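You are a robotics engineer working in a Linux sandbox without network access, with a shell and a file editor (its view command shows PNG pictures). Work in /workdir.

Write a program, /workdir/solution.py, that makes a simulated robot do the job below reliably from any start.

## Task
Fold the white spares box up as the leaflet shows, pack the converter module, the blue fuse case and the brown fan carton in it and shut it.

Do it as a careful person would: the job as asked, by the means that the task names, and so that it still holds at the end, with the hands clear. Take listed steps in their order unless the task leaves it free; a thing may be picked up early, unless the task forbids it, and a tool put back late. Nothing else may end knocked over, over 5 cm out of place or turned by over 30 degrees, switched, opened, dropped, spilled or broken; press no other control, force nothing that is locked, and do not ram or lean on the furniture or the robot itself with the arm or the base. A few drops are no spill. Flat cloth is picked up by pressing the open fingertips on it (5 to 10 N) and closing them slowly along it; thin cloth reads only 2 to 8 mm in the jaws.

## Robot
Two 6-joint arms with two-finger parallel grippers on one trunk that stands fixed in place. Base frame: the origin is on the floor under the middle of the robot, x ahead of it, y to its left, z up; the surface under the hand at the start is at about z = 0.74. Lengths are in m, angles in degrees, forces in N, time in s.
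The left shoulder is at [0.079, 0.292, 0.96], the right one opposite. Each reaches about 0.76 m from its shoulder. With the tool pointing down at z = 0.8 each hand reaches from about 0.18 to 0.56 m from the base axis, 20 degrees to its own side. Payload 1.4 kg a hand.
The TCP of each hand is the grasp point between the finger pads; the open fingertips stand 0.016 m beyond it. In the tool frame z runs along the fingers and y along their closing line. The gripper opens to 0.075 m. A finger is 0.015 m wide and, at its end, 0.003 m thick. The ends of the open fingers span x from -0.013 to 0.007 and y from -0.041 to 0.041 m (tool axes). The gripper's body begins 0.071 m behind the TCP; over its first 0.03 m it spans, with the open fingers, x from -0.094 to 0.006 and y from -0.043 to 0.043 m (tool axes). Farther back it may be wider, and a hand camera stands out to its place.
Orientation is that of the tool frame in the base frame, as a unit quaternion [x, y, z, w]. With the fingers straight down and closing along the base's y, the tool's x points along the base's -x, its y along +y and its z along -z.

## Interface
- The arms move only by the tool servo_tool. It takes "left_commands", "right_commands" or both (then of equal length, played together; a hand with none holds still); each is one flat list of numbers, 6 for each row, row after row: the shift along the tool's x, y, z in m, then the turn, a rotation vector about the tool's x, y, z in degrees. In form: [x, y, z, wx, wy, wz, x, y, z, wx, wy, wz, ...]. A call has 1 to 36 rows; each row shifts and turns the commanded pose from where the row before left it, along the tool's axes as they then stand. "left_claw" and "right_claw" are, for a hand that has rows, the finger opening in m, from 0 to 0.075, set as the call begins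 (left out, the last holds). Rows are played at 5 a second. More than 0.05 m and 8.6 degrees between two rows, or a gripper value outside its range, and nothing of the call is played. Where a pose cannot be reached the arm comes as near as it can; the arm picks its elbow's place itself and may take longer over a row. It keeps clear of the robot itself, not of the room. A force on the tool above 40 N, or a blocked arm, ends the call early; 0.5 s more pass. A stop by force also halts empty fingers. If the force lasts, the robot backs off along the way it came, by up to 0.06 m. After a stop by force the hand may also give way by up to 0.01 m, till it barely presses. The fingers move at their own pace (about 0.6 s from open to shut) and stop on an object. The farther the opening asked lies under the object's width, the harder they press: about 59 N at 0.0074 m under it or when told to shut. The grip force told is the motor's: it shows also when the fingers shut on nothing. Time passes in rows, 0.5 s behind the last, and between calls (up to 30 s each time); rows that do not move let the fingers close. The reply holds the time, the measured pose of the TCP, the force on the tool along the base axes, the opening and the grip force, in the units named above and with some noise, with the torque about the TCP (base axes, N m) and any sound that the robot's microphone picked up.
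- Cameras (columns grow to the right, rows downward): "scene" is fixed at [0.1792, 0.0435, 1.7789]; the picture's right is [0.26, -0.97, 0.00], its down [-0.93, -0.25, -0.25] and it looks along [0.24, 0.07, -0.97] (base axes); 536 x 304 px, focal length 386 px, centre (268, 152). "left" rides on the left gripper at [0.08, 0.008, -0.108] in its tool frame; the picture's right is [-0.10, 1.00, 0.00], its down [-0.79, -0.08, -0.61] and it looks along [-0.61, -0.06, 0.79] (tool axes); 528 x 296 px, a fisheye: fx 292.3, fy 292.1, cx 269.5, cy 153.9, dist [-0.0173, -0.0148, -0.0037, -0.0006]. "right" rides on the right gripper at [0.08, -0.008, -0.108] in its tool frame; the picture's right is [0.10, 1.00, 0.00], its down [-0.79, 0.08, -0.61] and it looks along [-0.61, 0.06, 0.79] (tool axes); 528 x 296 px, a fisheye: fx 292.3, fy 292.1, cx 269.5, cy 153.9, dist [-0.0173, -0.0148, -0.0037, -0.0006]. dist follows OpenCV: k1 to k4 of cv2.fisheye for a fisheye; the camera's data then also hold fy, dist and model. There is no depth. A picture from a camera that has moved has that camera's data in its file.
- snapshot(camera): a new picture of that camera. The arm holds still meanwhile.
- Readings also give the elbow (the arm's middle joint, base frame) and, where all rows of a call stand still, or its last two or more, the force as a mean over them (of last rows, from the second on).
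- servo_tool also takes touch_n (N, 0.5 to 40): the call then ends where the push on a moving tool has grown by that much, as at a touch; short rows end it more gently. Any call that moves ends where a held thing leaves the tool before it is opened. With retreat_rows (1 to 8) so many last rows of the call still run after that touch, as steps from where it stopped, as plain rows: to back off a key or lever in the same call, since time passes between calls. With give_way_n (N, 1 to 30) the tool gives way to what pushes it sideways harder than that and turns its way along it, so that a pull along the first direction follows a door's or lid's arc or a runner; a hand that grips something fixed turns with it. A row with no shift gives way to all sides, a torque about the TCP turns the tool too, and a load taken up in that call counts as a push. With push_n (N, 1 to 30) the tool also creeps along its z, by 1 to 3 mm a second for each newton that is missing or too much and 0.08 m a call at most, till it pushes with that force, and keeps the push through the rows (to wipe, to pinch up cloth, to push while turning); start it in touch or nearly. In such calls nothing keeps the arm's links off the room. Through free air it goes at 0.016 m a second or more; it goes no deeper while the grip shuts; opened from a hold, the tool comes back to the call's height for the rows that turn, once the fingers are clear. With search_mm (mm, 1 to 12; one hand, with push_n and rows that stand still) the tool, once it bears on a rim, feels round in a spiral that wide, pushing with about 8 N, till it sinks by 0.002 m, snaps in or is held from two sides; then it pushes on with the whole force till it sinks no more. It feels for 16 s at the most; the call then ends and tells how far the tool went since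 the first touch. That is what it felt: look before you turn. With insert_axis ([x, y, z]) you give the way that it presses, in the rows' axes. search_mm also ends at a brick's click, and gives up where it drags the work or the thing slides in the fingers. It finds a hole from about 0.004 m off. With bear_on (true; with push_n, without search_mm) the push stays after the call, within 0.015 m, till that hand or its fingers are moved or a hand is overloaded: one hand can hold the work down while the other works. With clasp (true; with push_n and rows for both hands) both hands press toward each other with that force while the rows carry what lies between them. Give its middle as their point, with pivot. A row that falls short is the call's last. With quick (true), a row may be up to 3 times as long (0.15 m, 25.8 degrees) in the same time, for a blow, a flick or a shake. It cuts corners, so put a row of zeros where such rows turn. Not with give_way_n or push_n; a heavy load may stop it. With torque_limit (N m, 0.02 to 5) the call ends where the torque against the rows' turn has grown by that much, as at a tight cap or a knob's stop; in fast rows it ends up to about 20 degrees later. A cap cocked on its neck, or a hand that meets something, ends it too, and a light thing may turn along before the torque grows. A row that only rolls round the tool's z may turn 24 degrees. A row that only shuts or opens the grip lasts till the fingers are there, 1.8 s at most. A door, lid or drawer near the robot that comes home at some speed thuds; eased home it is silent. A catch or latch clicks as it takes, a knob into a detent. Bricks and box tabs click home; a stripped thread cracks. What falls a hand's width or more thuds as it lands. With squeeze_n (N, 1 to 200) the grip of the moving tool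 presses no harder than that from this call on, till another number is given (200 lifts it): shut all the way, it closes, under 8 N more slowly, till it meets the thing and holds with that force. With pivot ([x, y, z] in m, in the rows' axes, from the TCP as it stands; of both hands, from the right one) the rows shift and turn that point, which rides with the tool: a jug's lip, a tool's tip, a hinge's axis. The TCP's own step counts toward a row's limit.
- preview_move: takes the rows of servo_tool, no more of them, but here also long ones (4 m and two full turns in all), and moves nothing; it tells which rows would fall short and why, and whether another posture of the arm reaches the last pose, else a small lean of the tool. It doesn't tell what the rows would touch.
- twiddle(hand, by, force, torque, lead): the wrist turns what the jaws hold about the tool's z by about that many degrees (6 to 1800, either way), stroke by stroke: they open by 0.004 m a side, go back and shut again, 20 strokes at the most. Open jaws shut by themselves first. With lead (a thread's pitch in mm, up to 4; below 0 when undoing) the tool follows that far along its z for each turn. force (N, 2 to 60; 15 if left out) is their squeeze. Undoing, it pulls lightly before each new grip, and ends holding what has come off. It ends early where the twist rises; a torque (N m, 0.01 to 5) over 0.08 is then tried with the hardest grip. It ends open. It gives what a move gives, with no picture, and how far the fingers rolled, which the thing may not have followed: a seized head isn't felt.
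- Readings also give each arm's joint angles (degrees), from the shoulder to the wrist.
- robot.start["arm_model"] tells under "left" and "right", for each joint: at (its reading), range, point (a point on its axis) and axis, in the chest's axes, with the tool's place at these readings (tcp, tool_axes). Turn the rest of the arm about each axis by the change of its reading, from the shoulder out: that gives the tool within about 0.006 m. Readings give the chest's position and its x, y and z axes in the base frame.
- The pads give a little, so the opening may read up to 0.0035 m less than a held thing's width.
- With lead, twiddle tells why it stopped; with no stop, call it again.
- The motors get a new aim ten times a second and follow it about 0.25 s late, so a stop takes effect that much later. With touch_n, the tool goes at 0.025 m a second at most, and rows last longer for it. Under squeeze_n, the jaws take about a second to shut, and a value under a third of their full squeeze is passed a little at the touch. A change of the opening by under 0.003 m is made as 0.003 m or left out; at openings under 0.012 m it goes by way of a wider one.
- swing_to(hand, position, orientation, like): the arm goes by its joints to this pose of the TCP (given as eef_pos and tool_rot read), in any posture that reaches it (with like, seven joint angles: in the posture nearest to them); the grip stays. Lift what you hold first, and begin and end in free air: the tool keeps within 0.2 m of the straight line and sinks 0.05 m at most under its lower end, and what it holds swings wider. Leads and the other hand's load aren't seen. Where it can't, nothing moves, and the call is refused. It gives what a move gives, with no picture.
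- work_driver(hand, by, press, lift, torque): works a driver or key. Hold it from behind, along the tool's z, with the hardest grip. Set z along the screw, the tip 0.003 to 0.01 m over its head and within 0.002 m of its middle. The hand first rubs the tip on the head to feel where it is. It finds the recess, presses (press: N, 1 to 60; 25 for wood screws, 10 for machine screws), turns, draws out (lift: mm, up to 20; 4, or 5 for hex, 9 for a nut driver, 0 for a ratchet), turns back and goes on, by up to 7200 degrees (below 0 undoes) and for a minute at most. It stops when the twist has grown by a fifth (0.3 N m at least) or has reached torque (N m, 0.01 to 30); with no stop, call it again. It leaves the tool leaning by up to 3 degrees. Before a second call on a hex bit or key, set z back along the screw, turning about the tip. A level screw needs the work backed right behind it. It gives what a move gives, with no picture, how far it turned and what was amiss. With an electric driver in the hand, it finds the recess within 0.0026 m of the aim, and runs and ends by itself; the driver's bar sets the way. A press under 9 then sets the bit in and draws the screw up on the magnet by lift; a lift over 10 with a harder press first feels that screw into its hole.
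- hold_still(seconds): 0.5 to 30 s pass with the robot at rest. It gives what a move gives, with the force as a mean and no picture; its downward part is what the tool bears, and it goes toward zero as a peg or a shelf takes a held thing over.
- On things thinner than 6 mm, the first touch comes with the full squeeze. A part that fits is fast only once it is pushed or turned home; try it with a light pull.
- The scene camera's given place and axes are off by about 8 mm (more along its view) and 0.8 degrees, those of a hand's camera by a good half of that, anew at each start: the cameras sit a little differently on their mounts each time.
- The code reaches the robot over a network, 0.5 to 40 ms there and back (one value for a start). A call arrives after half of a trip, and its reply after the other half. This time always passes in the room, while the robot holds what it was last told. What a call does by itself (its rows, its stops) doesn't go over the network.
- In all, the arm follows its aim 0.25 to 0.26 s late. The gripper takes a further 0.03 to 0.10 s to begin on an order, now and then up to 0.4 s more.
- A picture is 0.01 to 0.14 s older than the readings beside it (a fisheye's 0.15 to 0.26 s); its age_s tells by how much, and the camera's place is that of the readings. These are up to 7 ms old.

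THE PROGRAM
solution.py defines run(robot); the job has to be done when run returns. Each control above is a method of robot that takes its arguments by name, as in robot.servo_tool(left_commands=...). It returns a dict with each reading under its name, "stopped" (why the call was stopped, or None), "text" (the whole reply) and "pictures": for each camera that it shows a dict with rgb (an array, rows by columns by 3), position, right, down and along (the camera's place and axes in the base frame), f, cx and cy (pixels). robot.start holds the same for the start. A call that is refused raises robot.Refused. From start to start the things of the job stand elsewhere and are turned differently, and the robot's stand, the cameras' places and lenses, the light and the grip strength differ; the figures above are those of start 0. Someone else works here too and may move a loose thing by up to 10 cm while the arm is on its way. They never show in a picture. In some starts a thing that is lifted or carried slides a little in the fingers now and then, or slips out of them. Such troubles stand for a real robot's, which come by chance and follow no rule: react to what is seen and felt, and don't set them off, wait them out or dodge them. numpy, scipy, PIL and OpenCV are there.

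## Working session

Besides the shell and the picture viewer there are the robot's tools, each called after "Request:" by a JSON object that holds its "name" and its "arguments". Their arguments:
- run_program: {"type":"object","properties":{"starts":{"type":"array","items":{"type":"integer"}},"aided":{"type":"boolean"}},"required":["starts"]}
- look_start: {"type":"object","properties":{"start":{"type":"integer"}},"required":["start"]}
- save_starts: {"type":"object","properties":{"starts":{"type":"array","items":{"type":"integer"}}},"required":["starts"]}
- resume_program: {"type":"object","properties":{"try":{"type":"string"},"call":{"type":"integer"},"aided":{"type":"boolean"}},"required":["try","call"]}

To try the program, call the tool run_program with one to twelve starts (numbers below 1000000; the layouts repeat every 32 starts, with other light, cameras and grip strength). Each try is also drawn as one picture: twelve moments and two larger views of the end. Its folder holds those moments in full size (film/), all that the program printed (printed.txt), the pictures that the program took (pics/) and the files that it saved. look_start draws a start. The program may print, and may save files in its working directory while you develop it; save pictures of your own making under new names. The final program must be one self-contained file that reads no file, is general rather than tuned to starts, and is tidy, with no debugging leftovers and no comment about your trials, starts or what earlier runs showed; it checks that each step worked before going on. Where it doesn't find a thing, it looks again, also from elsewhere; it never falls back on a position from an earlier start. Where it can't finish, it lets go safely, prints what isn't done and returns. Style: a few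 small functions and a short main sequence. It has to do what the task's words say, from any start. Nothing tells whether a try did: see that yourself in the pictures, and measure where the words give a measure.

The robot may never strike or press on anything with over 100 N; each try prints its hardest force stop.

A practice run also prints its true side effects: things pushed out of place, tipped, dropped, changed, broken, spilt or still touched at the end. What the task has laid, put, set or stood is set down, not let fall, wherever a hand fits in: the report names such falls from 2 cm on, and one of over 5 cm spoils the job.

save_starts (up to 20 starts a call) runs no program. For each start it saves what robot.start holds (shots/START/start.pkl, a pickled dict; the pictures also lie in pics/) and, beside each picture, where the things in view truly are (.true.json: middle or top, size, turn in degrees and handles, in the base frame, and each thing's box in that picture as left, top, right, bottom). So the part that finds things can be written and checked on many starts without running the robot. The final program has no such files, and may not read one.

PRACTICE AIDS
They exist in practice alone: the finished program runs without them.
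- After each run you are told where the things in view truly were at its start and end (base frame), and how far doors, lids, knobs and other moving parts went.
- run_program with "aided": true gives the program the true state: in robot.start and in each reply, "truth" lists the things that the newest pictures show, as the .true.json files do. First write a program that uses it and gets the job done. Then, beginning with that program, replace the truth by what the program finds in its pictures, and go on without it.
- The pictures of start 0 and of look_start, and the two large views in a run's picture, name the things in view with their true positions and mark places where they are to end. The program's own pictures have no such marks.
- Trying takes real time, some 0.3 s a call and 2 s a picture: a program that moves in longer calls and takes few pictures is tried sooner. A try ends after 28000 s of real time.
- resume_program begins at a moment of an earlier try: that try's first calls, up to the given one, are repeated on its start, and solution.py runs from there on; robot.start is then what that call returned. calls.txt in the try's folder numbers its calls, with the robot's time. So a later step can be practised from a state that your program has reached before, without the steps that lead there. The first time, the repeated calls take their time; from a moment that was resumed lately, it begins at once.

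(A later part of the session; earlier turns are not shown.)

```bash
cd /workdir; cat src/a_geo.py src/b_box.py
```

```text
"""Fold the white spares box as its leaflet shows, pack the three spare parts in it and shut it.

Lengths are in mm and angles in degrees. The box frame lies on the table under the middle of the
box's floor, y toward the lid. A '+' in a panel's name means the +x side, away from the robot.
"""
import itertools
import re

import cv2
import numpy as np
from scipy.ndimage import map_coordinates
from scipy.optimize import least_squares
from scipy.spatial.transform import Rotation

TABLE = 740.0   # height of the table top
CARD = 3.0      # thickness of the card
TIP = 15.4      # from the TCP to the fingertips
OPEN = 75.0     # widest opening of the fingers
X, Y, Z = np.eye(3)


class Trouble(Exception):
    """A step that can't be finished."""


# ---------------------------------------------------------------- geometry

def sin(degrees):
    return np.sin(np.radians(degrees))


def cos(degrees):
    return np.cos(np.radians(degrees))


def bearing(v):
    return np.degrees(np.arctan2(v[1], v[0]))


def wrap(degrees):
    return (degrees + 180) % 360 - 180


def unit(v):
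    return v / (np.linalg.norm(v, axis=-1, keepdims=True) + 1e-12)


def rot(axis, degrees):
    return cv2.Rodrigues(np.asarray(axis, float) * np.radians(degrees))[0]


def pose(position, axes=np.eye(3)):
    T = np.eye(4)
    T[:3, :3], T[:3, 3] = axes, position
    return T


def inv(T):
    return pose(-T[:3, :3].T @ T[:3, 3], T[:3, :3].T)


def apply(T, points):
    return np.asarray(points, float) @ T[:3, :3].T + T[:3, 3]


def turn_about(point, axis, degrees):
    R = rot(axis, degrees)
    return pose(point - R @ point, R)


def from_vector(v):
    """A pose from its shift and its rotation vector."""
    return pose(v[:3], rot(v[3:6], 1))


def to_vector(T):
    return np.r_[T[:3, 3], np.degrees(Rotation.from_matrix(T[:3, :3]).as_rotvec())]


def on_table(x, y, yaw=0.0):
    return pose([x, y, TABLE], rot(Z, yaw))


def place_of(T):
    """x, y and yaw of a pose."""
    return np.array([T[0, 3], T[1, 3], bearing(T[:, 0])])


def raised(T, height):
    return pose([0, 0, height]) @ T


def pointing(camera, lean=0.0, toward=None):
    """Tool axes: the camera at that bearing, the fingers down but for a lean toward a bearing."""
    down = rot(Z, camera) @ np.diag([1.0, -1.0, -1.0])
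    toward = camera + 180 if toward is None else toward
    return rot([sin(toward), -cos(toward), 0], lean) @ down


def tip_at(point, axes, tip=(0, 0, TIP)):
    """The pose of the TCP that has a point of the tool at a given place."""
    return pose(np.asarray(point, float) - axes @ tip, axes)


# ---------------------------------------------------------------- pictures

class Picture:
    """A picture with the pose and the lens of its camera."""

    def __init__(self, data, camera=None):
        self.data = data
        axes = np.column_stack([data['right'], data['down'], data['along']])
        given = pose(np.array(data['position']) * 1000, Rotation.from_matrix(axes).as_matrix())
        self.camera = given if camera is None else camera
        self.focal = np.array([data['f'], data.get('fy', data['f'])])
        self.centre = np.array([data['cx'], data['cy']])
        rgb = data['rgb'].astype(np.float32) + 1
        lowest = rgb.min(axis=2)
        whites = rgb[lowest >= np.percentile(lowest, 96)]
        self.white = np.median(whites, axis=0)
        self.rgb = rgb / self.white

    def project(self, points):
        P = apply(inv(self.camera), points)
        if self.data.get('model') == 'fisheye':
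            r = np.hypot(P[..., 0], P[..., 1]) + 1e-9
            t = np.minimum(np.arctan2(r, P[..., 2]), 1.45)
            scale = t * np.polyval([*self.data['dist'][::-1], 1], t * t) / r
        else:
            scale = 1 / np.maximum(P[..., 2], 1.0)
        return P[..., :2] * scale[..., None] * self.focal + self.centre

    def colours(self, pixels):
        """Red, green and blue as parts of white; zero outside the picture."""
        at = [pixels[..., 1], pixels[..., 0]]
        return [map_coordinates(self.rgb[..., c], at, order=1) for c in range(3)]

    def kinds(self, blur):
        """A map of the picture: 1 on white card, -1 on wood, 0 on anything else."""
        r, _, b = np.moveaxis(self.rgb, 2, 0)
        card = (b > 0.72 * r) & (b > 0.42)
        wood = (b < 0.64 * r) & (r > 0.3)
        return cv2.GaussianBlur(card.astype(np.float32) - wood, (0, 0), blur)


# ---------------------------------------------------------------- the box and how it is seen

def blank():
    """Each panel's parent and outline on the flat blank: anticlockwise, the crease first."""
    def band(y0, half0, y1, half1):
        return np.sign(y1 - y0) * np.array([(-half0, 0), (half0, 0), (half1, 0), (-half1, 0)]) + \
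            np.outer([y0, y0, y1, y1], [0, 1])

    def mirrored(outline, sx, sy=1):
        outline = np.array(outline) * (sx, sy)
        return outline if sx * sy > 0 else np.roll(outline[::-1], 2, axis=0)

    side = [(101.5, 78.2), (101.5, -78.2), (155, -78.2), (155, 78.2)]
    ear = [(105, 78.2), (153, 78.2), (153, 118.7), (143, 138.8), (105, 138.8)]
    wing = [(97, 282.8), (97, 141), (108.4, 144.5), (121, 155), (131.8, 170.3), (142.6, 190.5), (142.6, 265)]
    panels = {'floor': (None, band(-81.5, 101.5, 81.5, 101.5)),
              'front': ('floor', band(-81.5, 102.7, -134.5, 102.7)),
              'top': ('front', band(-134.5, 99.2, -141.3, 99)),
              'inner': ('top', band(-141.3, 99, -193.3, 96.1)),
              'back': ('floor', band(81.5, 101.7, 134.7, 101.7)),
              'lid': ('back', band(134.7, 98, 287.5, 98)),
              'flap': ('lid', band(287.5, 93.3, 334.2, 81))}
    for sx, s in ((1, '+'), (-1, '-')):
        panels['side' + s] = ('floor', mirrored(side, sx))
        panels['front ear' + s] = ('side' + s, mirrored(ear, sx, -1))
        panels['back ear' + s] = ('side' + s, mirrored(ear, sx))
        panels['wing' + s] = ('lid', mirrored(wing, sx))
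    return panels


PANELS = blank()
NAMES = list(PANELS)


def within(outline, points, margin=0.0):
    """Which points lie in a convex anticlockwise outline."""
    along = unit(np.roll(outline, -1, axis=0) - outline)
    off = points[..., None, :2] - outline
    return (along[:, 0] * off[..., 1] - along[:, 1] * off[..., 0] > -margin).all(axis=-1)


def rim_points():
    """Points round all panels: place, outward direction, own panel, and the panel across a crease or -1."""
    rows = []
    for k, (_, outline) in enumerate(PANELS.values()):
        for a, b in zip(outline, np.roll(outline, -1, axis=0)):
            count, along = int(np.linalg.norm(b - a) / 5), unit(b - a)
            rows += [(*(a + (b - a) * (i + 0.5) / count), CARD / 2, along[1], -along[0], 0, k)
                     for i in range(count)]
    rows = np.array(rows)
    points, outward, owner = rows[:, :3], rows[:, 3:6], rows[:, 6].astype(int)
    across = np.full(len(rows), -1)
    for k, (_, outline) in enumerate(PANELS.values()):
        across[within(outline, points + outward)] = k
    points[(points[:, 1] < -193) & (np.abs(np.abs(points[:, 0]) - 55.5) < 17.5), 1] -= 2.9   # the tabs
    return points, outward, owner, across


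RIM, OUTWARD, OWNER, ACROSS = rim_points()


def folded(angles):
    """Each panel's pose, from the flat blank to the box frame."""
    poses = {'floor': np.eye(4)}
    for name in NAMES[1:]:
        parent, (a, b, *_) = PANELS[name]
        poses[name] = poses[parent] @ turn_about(np.r_[a, CARD / 2], np.r_[unit(b - a), 0], angles[name])
    return np.array(list(poses.values()))


def carried(poses, owner, points):
    return np.einsum('nij,nj->ni', poses[owner, :3, :3], points) + poses[owner, :3, 3]


class Edges:
    """The edges of white faces that a camera should see against wood or a brown cut edge."""

    def __init__(self, picture, frame, angles, leave_out=()):
        poses = frame @ folded(angles)
        eye = picture.camera[:3, 3]
        points = carried(poses, OWNER, RIM)
        ray = unit(points - eye)
        normal = poses[OWNER, :3, 2]
        outward = np.einsum('nij,nj->ni', poses[OWNER, :3, :3], OUTWARD)
        facing = -(ray * normal).sum(1)
        hidden, backed = np.zeros((2, len(RIM)), bool)
        for k, T in enumerate(poses):
            start, way = apply(inv(T), eye), (points - eye) @ T[:3, :3]
            t = (CARD / 2 - start[2]) / (way[:, 2] + 1e-9)
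            hit = within(PANELS[NAMES[k]][1], start + way * t[:, None], 2.0) & (OWNER != k) & (ACROSS != k)
            hidden |= hit & (t > 0) & (t < 0.995)
            backed |= hit & (t >= 0.995)
        fold = (ACROSS >= 0) & (facing * (ray * poses[ACROSS, :3, 2]).sum(1) > 0.01)
        cut = ACROSS < 0
        rim_shows = cut & ((ray * outward).sum(1) < -0.35)
        clear = (cut | fold) & ~backed
        keep = (clear | rim_shows) & ~hidden & (np.abs(facing) > 0.15) & ~np.isin(OWNER, leave_out)
        keep &= (np.abs(picture.project(points) - picture.centre) < picture.centre - 10).all(axis=1)
        self.owner, self.outward, self.clear = OWNER[keep], OUTWARD[keep], clear[keep]
        self.local = (RIM + np.where(cut[:, None], np.outer(np.sign(facing), Z), OUTWARD) * CARD / 2)[keep]

    def points(self, frame, angles, out=0.0):
        return carried(frame @ folded(angles), self.owner, self.local + out * self.outward)

    def find(self, picture, frame, angles, reach):
        """Per edge point: whether a white edge is found within reach (pixels), where, its normal,
        and whether anything bright lies there at all."""
        poses = frame @ folded(angles)
        at, beside = (picture.project(carried(poses, self.owner, self.local + d))
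                      for d in (0, np.cross(Z, self.outward)))
        normal = unit(beside - at)[:, ::-1] * (1, -1)
        beyond = picture.project(carried(poses, self.owner, self.local + self.outward))
        normal *= np.sign(((beyond - at) * normal).sum(1))[:, None]
        steps = np.arange(-reach - 2.5, reach + 2.6, 0.5)
        r, _, b = picture.colours(at[:, None] + normal[:, None] * steps[:, None])
        paleness = b / (r + 1e-3)
        drop = b[:, 3:-7] - b[:, 7:-3]
        inner, outer = np.s_[:, 1:-9], np.s_[:, 9:-1]
        good = (paleness[inner] > 0.62) & (paleness[inner] > paleness[outer] + 0.12) & (drop > 0.07)
        good &= (b[inner] > 0.25) & (r[outer] > 0.3 * r[inner])
        score = good * np.minimum(drop, 0.2 + drop / 10) * np.exp(-0.5 * (steps[5:-5] / reach) ** 2)
        rows, best = np.arange(len(at)), score.argmax(1)
        near = np.abs(np.arange(drop.shape[1]) - best[:, None]) <= 3
        weight = near * np.maximum(drop - drop[rows, best, None] / 2, 1e-6)
        shift = (weight * steps[5:-5]).sum(1) / weight.sum(1)
        return good[rows, best], at + normal * shift[:, None], normal, r[:, len(steps) // 2] > 0.4


def search_place(picture, frame, angles, reach, swing, step):
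    """The pose within reach and swing of the given one where the box's outline fits the picture best."""
    edges = Edges(picture, frame, angles)
    kinds = picture.kinds(2.0)
    pairs = np.array([edges.points(np.eye(4), angles, out * step)[edges.clear][::2] for out in (-0.7, 0.7)])
    line = np.arange(-reach, reach + 1, step)
    shifts = np.array(list(itertools.product(line, line, [0])))
    best = (-np.inf, frame)
    for yaw in np.arange(-swing, swing + 1, step / 2.5):
        turned = frame @ pose([0, 0, 0], rot(Z, yaw))
        pixels = picture.project(apply(turned, pairs) + shifts[:, None, None])
        seen = map_coordinates(kinds, [pixels[..., 1], pixels[..., 0]], order=0)
        score = (np.minimum(seen[:, 0], -seen[:, 1]) + 0.3 * (seen[:, 0] - seen[:, 1])).sum(1)
        best = max(best, (score.max(), pose(shifts[score.argmax()]) @ turned), key=lambda b: b[0])
    return best[1]


def search_angle(picture, frame, angles, name, low, high):
    """The angle of one crease, from low to high, that the picture bears out best."""
    def evidence(angle):
        trial = {**angles, name: angle}
        edges = Edges(picture, frame, trial, [k for k in range(len(NAMES)) if k not in branch(name)])
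        found, _, _, bright = edges.find(picture, frame, trial, 2.5)
        return found.sum() - 0.4 * (bright & ~found).sum() - abs(angle - angles[name]) / 20
    return max(np.arange(low, high + 1, 2.5), key=evidence)


def branch(name):
    """The numbers of a panel and of all that hang on it."""
    return [NAMES.index(name)] + [k for child, (parent, _) in PANELS.items() if parent == name
                                  for k in branch(child)]


def fit_box(picture, frame, angles, reaches, leave_out=(), tilt=1.0):
    """Fit the box's pose and its folded creases to a picture.

    Gives the pose, the angles, the number of edge points that agree and their share of those expected.
    """
    free = [name for name in NAMES[1:] if angles[name] != 0]
    spread = np.r_[12, 12, 5 * tilt, tilt, tilt, 4, [4] * len(free)]
    pivot = pose(apply(inv(frame), apply(picture.camera, [0, 0, 200])) * (1, 1, 0))

    def state(v):
        bent = {name: angles[name] + d for name, d in zip(free, v[6:])}
        return frame @ pivot @ from_vector(v) @ inv(pivot), {**angles, **bent}

    def misfit(v):
        off = ((picture.project(edges.points(*state(v))) - seen) * normal).sum(1)[found]
        return np.r_[off / (1 + reach / 5), v / spread]

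    v = np.zeros(len(spread))
    for reach in reaches:
        edges = Edges(picture, *state(v), leave_out)
        found, seen, normal, bright = edges.find(picture, *state(v), reach)
        count = found.sum()

        def loss(z):
            rho = np.array([z, np.ones_like(z), np.zeros_like(z)])
            rho[:, :count] = np.log1p(2 * z[:count]) / 2, 1 / (1 + 2 * z[:count]), 0 * z[:count]
            return rho
        v = least_squares(misfit, v, loss=loss, x_scale=spread, max_nfev=5).x
    agree = int((np.abs(misfit(v)[:count]) < 1).sum())
    return *state(v), agree, agree / max(1, (found | bright).sum())
```

```bash
cd /workdir; cat dev/base.py dev/rig.py dev/cal.py dev/tips.py
```

```text
import time, pickle
import numpy as np, cv2
from scipy.spatial.transform import Rotation as Rot
np.set_printoptions(precision=4, suppress=True, linewidth=170)

def unit(v):
    v = np.asarray(v, float); return v / np.linalg.norm(v)
def rot(axis, deg):
    return Rot.from_rotvec(unit(axis) * np.radians(deg)).as_matrix()
def pose(p, R):
    T = np.eye(4); T[:3, :3] = R; T[:3, 3] = p; return T
def inv(T):
    return pose(-T[:3, :3].T @ T[:3, 3], T[:3, :3].T)
def frame(z, x):
    z = unit(z); x = np.asarray(x, float); x = unit(x - z * (x @ z))
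    return np.column_stack([x, np.cross(z, x), z])
def angle(Ra, Rb):
    return np.degrees(np.linalg.norm(Rot.from_matrix(Ra.T @ Rb).as_rotvec()))
DOWN = np.diag([-1., 1, -1])

class Arm:
    def __init__(s, m, chest):
        k = [0, 1, 3, 4, 5, 6]
        s.at = np.array(m['at'])[k]; s.rng = np.array(m['range'])[k]
        s.pt = np.array(m['point'])[k] + chest; s.ax = np.array([unit(np.array(m['axis'])[i]) for i in k])
        s.T0 = pose(np.array(m['tcp']) + chest, Rot.from_matrix(np.array(m['tool_axes']).T).as_matrix())
    def chain(s, q):
        T = np.eye(4); pts = []; axs = []
        Rs = Rot.from_rotvec(s.ax * np.radians(np.asarray(q) - s.at)[:, None]).as_matrix()
        for R, p, a in zip(Rs, s.pt, s.ax):
            pts.append(T[:3, :3] @ p + T[:3, 3]); axs.append(T[:3, :3] @ a)
            T = T @ pose(p - R @ p, R)
        return T @ s.T0, np.array(pts), np.array(axs)
    def fk(s, q): return s.chain(q)[0]
    def jac(s, q):
        T, pts, axs = s.chain(q)
        return T, np.vstack([np.cross(axs, T[:3, 3] - pts).T, axs.T])
    def ik(s, T, q=None, n=40):
        q = np.array(s.at if q is None else q, float); W = np.array([1, 1, 1, .2, .2, .2])
        for _ in range(n):
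            F, J = s.jac(q)
            e = np.r_[T[:3, 3] - F[:3, 3], Rot.from_matrix(T[:3, :3] @ F[:3, :3].T).as_rotvec()] * W
            if np.linalg.norm(e) < 1e-4: break
            J = J * W[:, None]
            d = np.degrees(np.linalg.solve(J.T @ J + 1e-4 * np.eye(6), J.T @ e))
            q = np.clip(q + d * min(1, 25 / np.abs(d).max()), s.rng[:, 0], s.rng[:, 1])
        return q, np.linalg.norm(e)
from base import *
SHORT={'white spares box left side':'sL','white spares box right side':'sR','white spares box left front ear':'efL','white spares box right front ear':'efR',
'white spares box left back ear':'ebL','white spares box right back ear':'ebR','white spares box front wall':'fw','white spares box wall top':'wt','white spares box inner wall':'iw',
'white spares box back wall':'bw','white spares box lid':'lid','white spares box left lid wing':'wL','white spares box right lid wing':'wR','white spares box lid flap':'fl'}
H=('left','right')
def rays(pic, uv):
    uv=np.atleast_2d(np.asarray(uv,float))
    x=(uv[:,0]-pic['cx'])/pic['f']; y=(uv[:,1]-pic['cy'])/pic.get('fy',pic['f'])
    if pic.get('model')=='fisheye':
        k=pic['dist']; rd=np.hypot(x,y)+1e-12; t=rd.copy()
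        for _ in range(8): t=rd/(1+k[0]*t**2+k[1]*t**4+k[2]*t**6+k[3]*t**8)
        return np.c_[x/rd*np.sin(t),y/rd*np.sin(t),np.cos(t)]
    d=np.c_[x,y,np.ones_like(x)]; return d/np.linalg.norm(d,axis=1,keepdims=True)
def campose(pic):
    return pose(pic['position'],Rot.from_matrix(np.column_stack([pic['right'],pic['down'],pic['along']])).as_matrix())
def project(pic, C, P):
    X=(np.atleast_2d(P)-C[:3,3])@C[:3,:3]
    if pic.get('model')=='fisheye':
        k=pic['dist']; r=np.hypot(X[:,0],X[:,1])+1e-12; t=np.minimum(np.arctan2(r,X[:,2]),1.45)
        s=t*(1+k[0]*t**2+k[1]*t**4+k[2]*t**6+k[3]*t**8)/r
    else: s=1/np.maximum(X[:,2],1e-3)
    return np.c_[X[:,0]*s*pic['f']+pic['cx'],X[:,1]*s*pic.get('fy',pic['f'])+pic['cy']]
def onplane(pic,C,uv,z):
    d=rays(pic,uv)@C[:3,:3].T
    return C[:3,3]+d*((z-C[2,3])/d[:,2])[:,None]

class Rig:
    def __init__(s, robot, state=None):
        s.robot=robot; s.r=robot.start; s.n=0; s.log=[]; s.pics=[]; s.truth={}
        if state:
            s.__dict__.update(pickle.load(open(state,'rb'))); s.r=robot.start
        else:
            s.arm={h:Arm(robot.start['arm_model'][h],np.array(robot.start['chest position'])) for h in H}
            s.cmd={h:s.T(h) for h in H}
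        s.take(s.r)
    def save(s,tag=''):
        pickle.dump({k:v for k,v in s.__dict__.items() if k not in('robot','r','pics','log')},open('state_%d.pkl'%s.n,'wb'))
        print('#### state',s.n,tag)
    def dump(s):
        pickle.dump(dict(log=s.log,pics=s.pics),open('log.pkl','wb'))
    def take(s,r):
        if 'clock' in r: s.r=r
        for t in r.get('truth') or []: s.truth[SHORT.get(t['name'],t['name'])]=t
        s.log.append((s.n,{k:v for k,v in r.items() if k not in('pictures','text')},{h:s.cmd[h].copy() for h in H}))
    def call(s,name,**kw):
        r=getattr(s.robot,name)(**kw); s.n+=1; s.take(r); return r
    def T(s,h): return pose(s.r[h+'_eef_pos'],Rot.from_quat(s.r[h+'_tool_rot']).as_matrix())
    def q(s,h): return np.array(s.r[h+'_joint angles'])[[0,1,3,4,5,6]]
    def F(s,h): return np.array(s.r.get(h+'_mean force',s.r[h+'_force']))
    def snap(s,c,tag=''):
        r=s.call('snapshot',camera=c); p=dict(r['pictures'][c]); p.update(cam=c,n=s.n,tag=tag,truth=dict(s.truth))
        if c in H: p.update(T=s.T(c),q=s.q(c))
        p['Ts']={h:s.T(h) for h in H}; p['qs']={h:s.q(h) for h in H}
        s.pics.append(p); return p
    def angles(s):
        now={t['name'] for t in s.log[-1][1].get('truth') or []}
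        return ' '.join('%s=%.1f'%(k,t['now']) for k,t in s.truth.items() if 'now' in t and abs(t['now'])>0.15 and t['name'] in now)
    def go(s,left=None,right=None,step=0.03,turn=7,still=0,**kw):
        ways={h:([w] if isinstance(w,np.ndarray) else list(w)) for h,w in zip(H,(left,right)) if w is not None}
        L=max(len(w) for w in ways.values())
        rows={h:[] for h in ways}; cur={h:s.cmd[h] for h in ways}; ps={h:[] for h in ways}
        for i in range(L):
            tg={h:w[min(i,len(w)-1)] for h,w in ways.items()}
            n=max(1,max(int(np.ceil(max(np.linalg.norm(tg[h][:3,3]-cur[h][:3,3])/step,angle(tg[h][:3,:3],cur[h][:3,:3])/turn)-1e-6)) for h in ways))
            for h in ways:
                A=cur[h]; v=Rot.from_matrix(A[:3,:3].T@tg[h][:3,:3]).as_rotvec()
                for k in range(1,n+1):
                    B=pose(A[:3,3]+(tg[h][:3,3]-A[:3,3])*k/n,A[:3,:3]@Rot.from_rotvec(v*k/n).as_matrix())
                    D=inv(cur[h])@B; rows[h].append(np.r_[D[:3,3],np.degrees(Rot.from_matrix(D[:3,:3]).as_rotvec())]); cur[h]=B; ps[h].append(B)
        for h in ways: rows[h]+=[np.zeros(6)]*still; ps[h]+=[ps[h][-1]]*still
        N=len(next(iter(rows.values())))
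        for a in range(0,N,36):
            for h in ways: s.cmd[h]=ps[h][min(a+36,N)-1]
            r=s.call('servo_tool',**{h+'_commands':[float(x) for x in np.ravel(rows[h][a:a+36])] for h in ways},**kw)
            short=[k[:5]+': '+v for k,v in r.items() if 'out of reach' in k]
            if r['stopped'] or short:
                print('STOP',(r['stopped'] or '')[:90],short)
                if short and getattr(s,'strict',True): raise RuntimeError('short')
                for h in H: s.cmd[h]=s.T(h)
                break
        return r
    def say(s,tag,hs=H):
        o='[%d] %s '%(s.n,tag)
        for h in hs:
            T=s.T(h); o+='| %s p%s e%s a%.1f F%s g%.1f '%(h[0],np.round(T[:3,3]*1000,1),np.round((T[:3,3]-s.cmd[h][:3,3])*1000,1),angle(T[:3,:3],s.cmd[h][:3,:3]),np.round(s.F(h),1),s.r[h+'_finger_gap']*1000)
        print(o,'|',s.angles())
from rig import *
from tips import find_tips
from scipy.optimize import least_squares
from scipy.ndimage import map_coordinates
def D(x): return pose(x[:3],Rot.from_rotvec(x[3:]).as_matrix())
def lg(T): return np.r_[T[:3,3],Rot.from_matrix(T[:3,:3]).as_rotvec()]
def app(T,P): return np.asarray(P)@T[:3,:3].T+T[:3,3]
SEG={'iw':[[(0,-193.3),(33,-193.3)],[(41,-196.2),(69,-196.2)],[(77,-193.3),(93,-193.3)],[(96.3,-189),(98.8,-143)]],
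'ef':[[(107,-138.9),(141,-138.9)],[(144.2,-136.1),(151.5,-121.7)],[(153,-117),(153,-82)]],'s':[[(155,-75),(155,75)]],
'eb':[[(153.1,82),(153.1,115)],[(152.4,120.2),(144.5,135.9)],[(140,138.7),(108,138.7)]],
'w':[[(108.4,144.5),(119.9,154)],[(121.9,156.3),(130.6,168.5)],[(133,172.4),(140.6,187.2)],[(142.6,193),(142.6,261)],[(140.3,265.8),(101.3,281.2)]],
'fl':[[(92.4,291.2),(81.9,330.8)],[(79,334.2),(0,334.2)]],'base':[[(72,-77.9),(40,-77.9)],[(40,-73.3),(72,-73.3)],[(37.7,-76.5),(37.7,-74.7)],[(74.5,-74.7),(74.5,-76.5)]]}
def samples():
    S=[];N=[]
    for k,v in SEG.items():
        for a,b in np.array(v,float)/1000:
            n=max(2,int(np.linalg.norm(b-a)/0.004)); d=unit(b-a)
            for t in np.linspace(0,1,n):
                p=a+(b-a)*t
                for m in (1,-1): S.append((p[0]*m,p[1],0.003,d[1]*m,-d[0],0)); N.append(k+('' if k in('iw','fl','base') else 'R' if m>0 else 'L'))
    return np.array(S),np.array(N)
S,SN=samples()
def meas(p,C,P,Nn,R):
    u=project(p,C,P); t=project(p,C,P+0.001*np.cross([0,0,1],Nn))-u; o=project(p,C,P+0.001*Nn)-u
    n=np.c_[t[:,1],-t[:,0]]; n/=np.linalg.norm(n,axis=1,keepdims=True)+1e-12; n*=np.sign((n*o).sum(1))[:,None]
    k=np.arange(-R-3,R+3.01,0.5); U=u[:,None]+n[:,None]*k[None,:,None]
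    im=p['rgb'].astype(float); f=lambda c:map_coordinates(im[:,:,c],[U[...,1],U[...,0]],order=1,cval=np.nan)
    b=f(2); r=f(0)
    gr=np.nan_to_num(b[:,4:-8]-b[:,8:-4])
    sc=gr*np.exp(-0.5*(k[6:-6]/R/1.2)**2)
    j=np.clip(sc.argmax(1),1,gr.shape[1]-2); I=np.arange(len(j))
    a0,a1,a2=gr[I,j-1],gr[I,j],gr[I,j+1]; off=k[6+j]+0.5*np.clip(0.5*(a0-a2)/(a0-2*a1+a2-1e-9),-1,1)
    ok=(a1>35)&(b[I,j+1]>120)&(r[I,j+10]>b[I,j+10]*1.25)&(r[I,j+10]>70)
    return ok,u+n*off[:,None],n
def fitcam(p,C,Rs=(25,18,12,8,5,3,2.5),skip=()):
    """C: camera pose in the box frame"""
    s=S[~np.isin(SN,skip)]; x=np.zeros(6)
    for R in Rs:
        ok,m,n=meas(p,C@D(x),s[:,:3],s[:,3:],R)
        r=least_squares(lambda x:np.r_[((project(p,C@D(x),s[ok,:3])-m[ok])*n[ok]).sum(1),x[:3]*R*20,x[3:]*R*4],x,loss='cauchy',f_scale=R/5); x=r.x
    return C@D(x),int((np.abs(r.fun)<0.6).sum())
TIP=np.array([[.0072,-.0386,.012],[.0072,.0386,.012]])
def mount(ps):
    p=ps[0]; Ms=np.array([lg(inv(q['T'])@campose(q)) for q in ps]); M=D(Ms.mean(0))
    t=find_tips(np.max([q['rgb'].max(2) for q in ps],0),p,M)
    r=least_squares(lambda x:(project(p,M,TIP+x)-t[:,:2]).ravel(),np.zeros(3)); M[:3,3]-=r.x
    return M
def truebox(g):
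    t=g.truth; b=t['white spares box']; c=np.array(b['centre']); c[2]=0.74
    if abs(t['bw']['now'])<0.5 and abs(t['lid']['now'])<0.5: d=np.array(t['lid']['centre'])-np.array(t['fw']['pivot'])
    else: d=np.array(t['bw']['pivot'])-np.array(t['fw']['pivot'])
    return pose(c,rot([0,0,1],np.degrees(np.arctan2(d[1],d[0]))-90))
def calibrate(g,h,ps,B):
    A=g.arm[h]; M=mount(ps); obs=[]; dq=np.zeros(6)
    for p in ps:
        T=A.fk(p['q']+dq)@inv(A.fk(p['q']))@p['T']
        C,n=fitcam(p,inv(B)@T@M); obs.append((p['q'],p['T'],B@C@inv(M)))
        def res(v):
            o=[]
            for q,T,X in obs:
                e=lg(inv(X)@A.fk(q+v)@inv(A.fk(q))@T); o.append(np.r_[e[:3]*1000,e[3:]*57.3*3])
            return np.r_[np.ravel(o),v/3]
        r=least_squares(res,dq); dq=r.x
    print(h,'dq',np.round(dq,2),'rms',np.round(r.fun[:-6].reshape(-1,6).std(0),1))
    g.__dict__.setdefault('dq',{})[h]=dq; g.__dict__.setdefault('M',{})[h]=M
def true(g,h):
    A=g.arm[h]; q=g.q(h); return A.fk(q+g.dq[h])@inv(A.fk(q))@g.T(h)
KP=np.array([80,80,80,10,10,10.])
def aim(g,h,T,q0=None):
    F=None
    if isinstance(T,tuple): T,F=T
    A=g.arm[h]; A2=A.rng; A.rng=A2+g.dq[h][:,None]
    q,e=A.ik(T,(g.q(h) if q0 is None else q0)+g.dq[h]); A.rng=A2
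    if e>5e-4 or (np.abs(q-g.dq[h]-A2.mean(1))>np.diff(A2,axis=1)[:,0]/2-1.5).any(): print('UNREACH',h,np.round(T[:3,3],3),np.round(q-g.dq[h]),round(e,4))
    if F is not None:
        F=g.B[:3,:3]@F; J=A.jac(q)[1]; q=q+np.degrees(J.T@np.r_[F,np.cross(T[:3,2]*0.016,F)]/KP)
    return A.fk(q-g.dq[h])
def tool(g,tip,z,x,pt=(0,0,0.016)):
    """pose of the TCP with tool point pt at tip (mm, box frame)"""
    R=frame(z,x); return g.B@pose(np.array(tip)/1000-R@np.array(pt),R)
def mv(g,left=None,right=None,**kw):
    f=lambda h,w: None if w is None else [aim(g,h,T) for T in (w if isinstance(w,list) else [w])]
    return g.go(f('left',left),f('right',right),**kw)
def rep(g,tag,hs=H):
    o='[%d] %s '%(g.n,tag); B=truebox(g)
    for h in hs:
        T=inv(B)@true(g,h); o+='| %s tip%s e%s F%s g%.1f '%(h[0],np.round(app(T,[0,0,.016])*1000,1),np.round(B[:3,:3].T@(g.T(h)[:3,3]-g.cmd[h][:3,3])*1000,1),np.round(B[:3,:3].T@g.F(h),1),g.r[h+'_finger_gap']*1000)
    b=g.truth['white spares box']; d=inv(g.B)@B
    print(o,'| box',np.round(d[:2,3]*1000),'%.1f t%s |'%(np.degrees(np.arctan2(d[1,0],d[0,0])),b['tilt']),g.angles(),*[v for k,v in g.r.items() if 'sound' in k or 'hear' in k])
def resume(robot,run,n,state='/workdir/runs/006_start0/state_24.pkl'):
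    g=Rig(robot,state); g.n=n
    g.cmd=[c for k,r,c in pickle.load(open('/workdir/runs/%s/log.pkl'%run,'rb'))['log'] if k==n][-1]
    return g
def rep(g,tag,hs=H):
    o='[%d] %s '%(g.n,tag); B=truebox(g)
    for h in hs:
        T=inv(B)@true(g,h); o+='| %s tip%s F%s g%.1f '%(h[0],np.round(app(T,getattr(g,'pt',{}).get(h,[0,0,.0154]))*1000,1),np.round(B[:3,:3].T@g.F(h),1),g.r[h+'_finger_gap']*1000)
    b=g.truth['white spares box']; d=inv(g.B)@B
    print(o,'| box',np.round(d[:2,3]*1000),'%.1f t%s |'%(np.degrees(np.arctan2(d[1,0],d[0,0])),b['tilt']),g.angles(),*[v for k,v in g.r.items() if 'sound' in k or 'hear' in k])
def track(g,h,Ts,gain=0.8,cap=(6,6,5,22,22,8),off=None,**kw):
    """closed loop along true poses; returns the joint offset reached"""
    A=g.arm[h]; off=np.zeros(6) if off is None else off
    for T in Ts:
        q,e=A.ik(T,g.q(h)+g.dq[h]); q=q-g.dq[h]
        g.go(**{h:A.fk(q+off)},**kw)
        off=np.clip(off+gain*(q-g.q(h)),-np.array(cap),cap)
    return off
from rig import *
from scipy.optimize import least_squares
def find_tips(grey,pic,M):
    out=[]
    for s in (-1,1):
        u=project(pic,M,np.array([[.007,s*.0385,.016]]))[0]
        x0,y0=int(u[0])-32,int(u[1])-32
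        w=cv2.resize(grey[y0:y0+72,x0:x0+64].astype(np.float32),None,fx=4,fy=4,interpolation=cv2.INTER_LINEAR)
        lo=np.percentile(w,3); 
        n,lab,st,_=cv2.connectedComponentsWithStats((w<lo+0.45*(np.percentile(w,60)-lo)).astype(np.uint8))
        k=np.bincount(lab[-1],minlength=n)[1:].argmax()+1
        ys,xs=np.nonzero(lab==k); top=ys<ys.min()+8
        out.append([x0+(xs[top].mean()+.5)/4-.5,y0+(ys.min())/4-.5, np.percentile(w,60)-lo])
    return np.array(out)
if __name__=='__main__':
    for h in H:
        E=[]
        for i in range(32):
            s=pickle.load(open('shots/%d/start.pkl'%i,'rb')); p=s['pictures'][h]
            M=inv(pose(s[h+'_eef_pos'],Rot.from_quat(s[h+'_tool_rot']).as_matrix()))@campose(p)
            t=find_tips(p['rgb'].max(2),p,M)
            r=least_squares(lambda x:(project(p,M,np.array([[.007,-.0385,.016],[.007,.0385,.016]])+x)-t[:,:2]).ravel(),np.zeros(3))
            if np.abs(r.fun).max()<2 and t[:,2].min()>70: E.append(np.r_[r.x*1000,r.fun[1],M[:3,3]*1000,p['f'],p['cx'],p['cy']])
        E=np.array(E); print(h,len(E),np.round(E.mean(0),2),np.round(E.std(0),2),np.round(np.median(E,0),2),sep='\n')
    L=pickle.load(open('runs/005_start0/log.pkl','rb'))
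    for h in H:
        ps=[p for p in L['pics'] if p['cam']==h and p['tag']=='cal']; p=ps[0]; M=inv(p['T'])@campose(p)
        for g in [np.max([p['rgb'].max(2) for p in ps],0),np.median([p['rgb'].max(2) for p in ps],0),ps[2]['rgb'].max(2)]:
            t=find_tips(g,p,M); r=least_squares(lambda x:(project(p,M,np.array([[.007,-.0385,.016],[.007,.0385,.016]])+x)-t[:,:2]).ravel(),np.zeros(3)); print(h,r.x*1000,r.fun)
```

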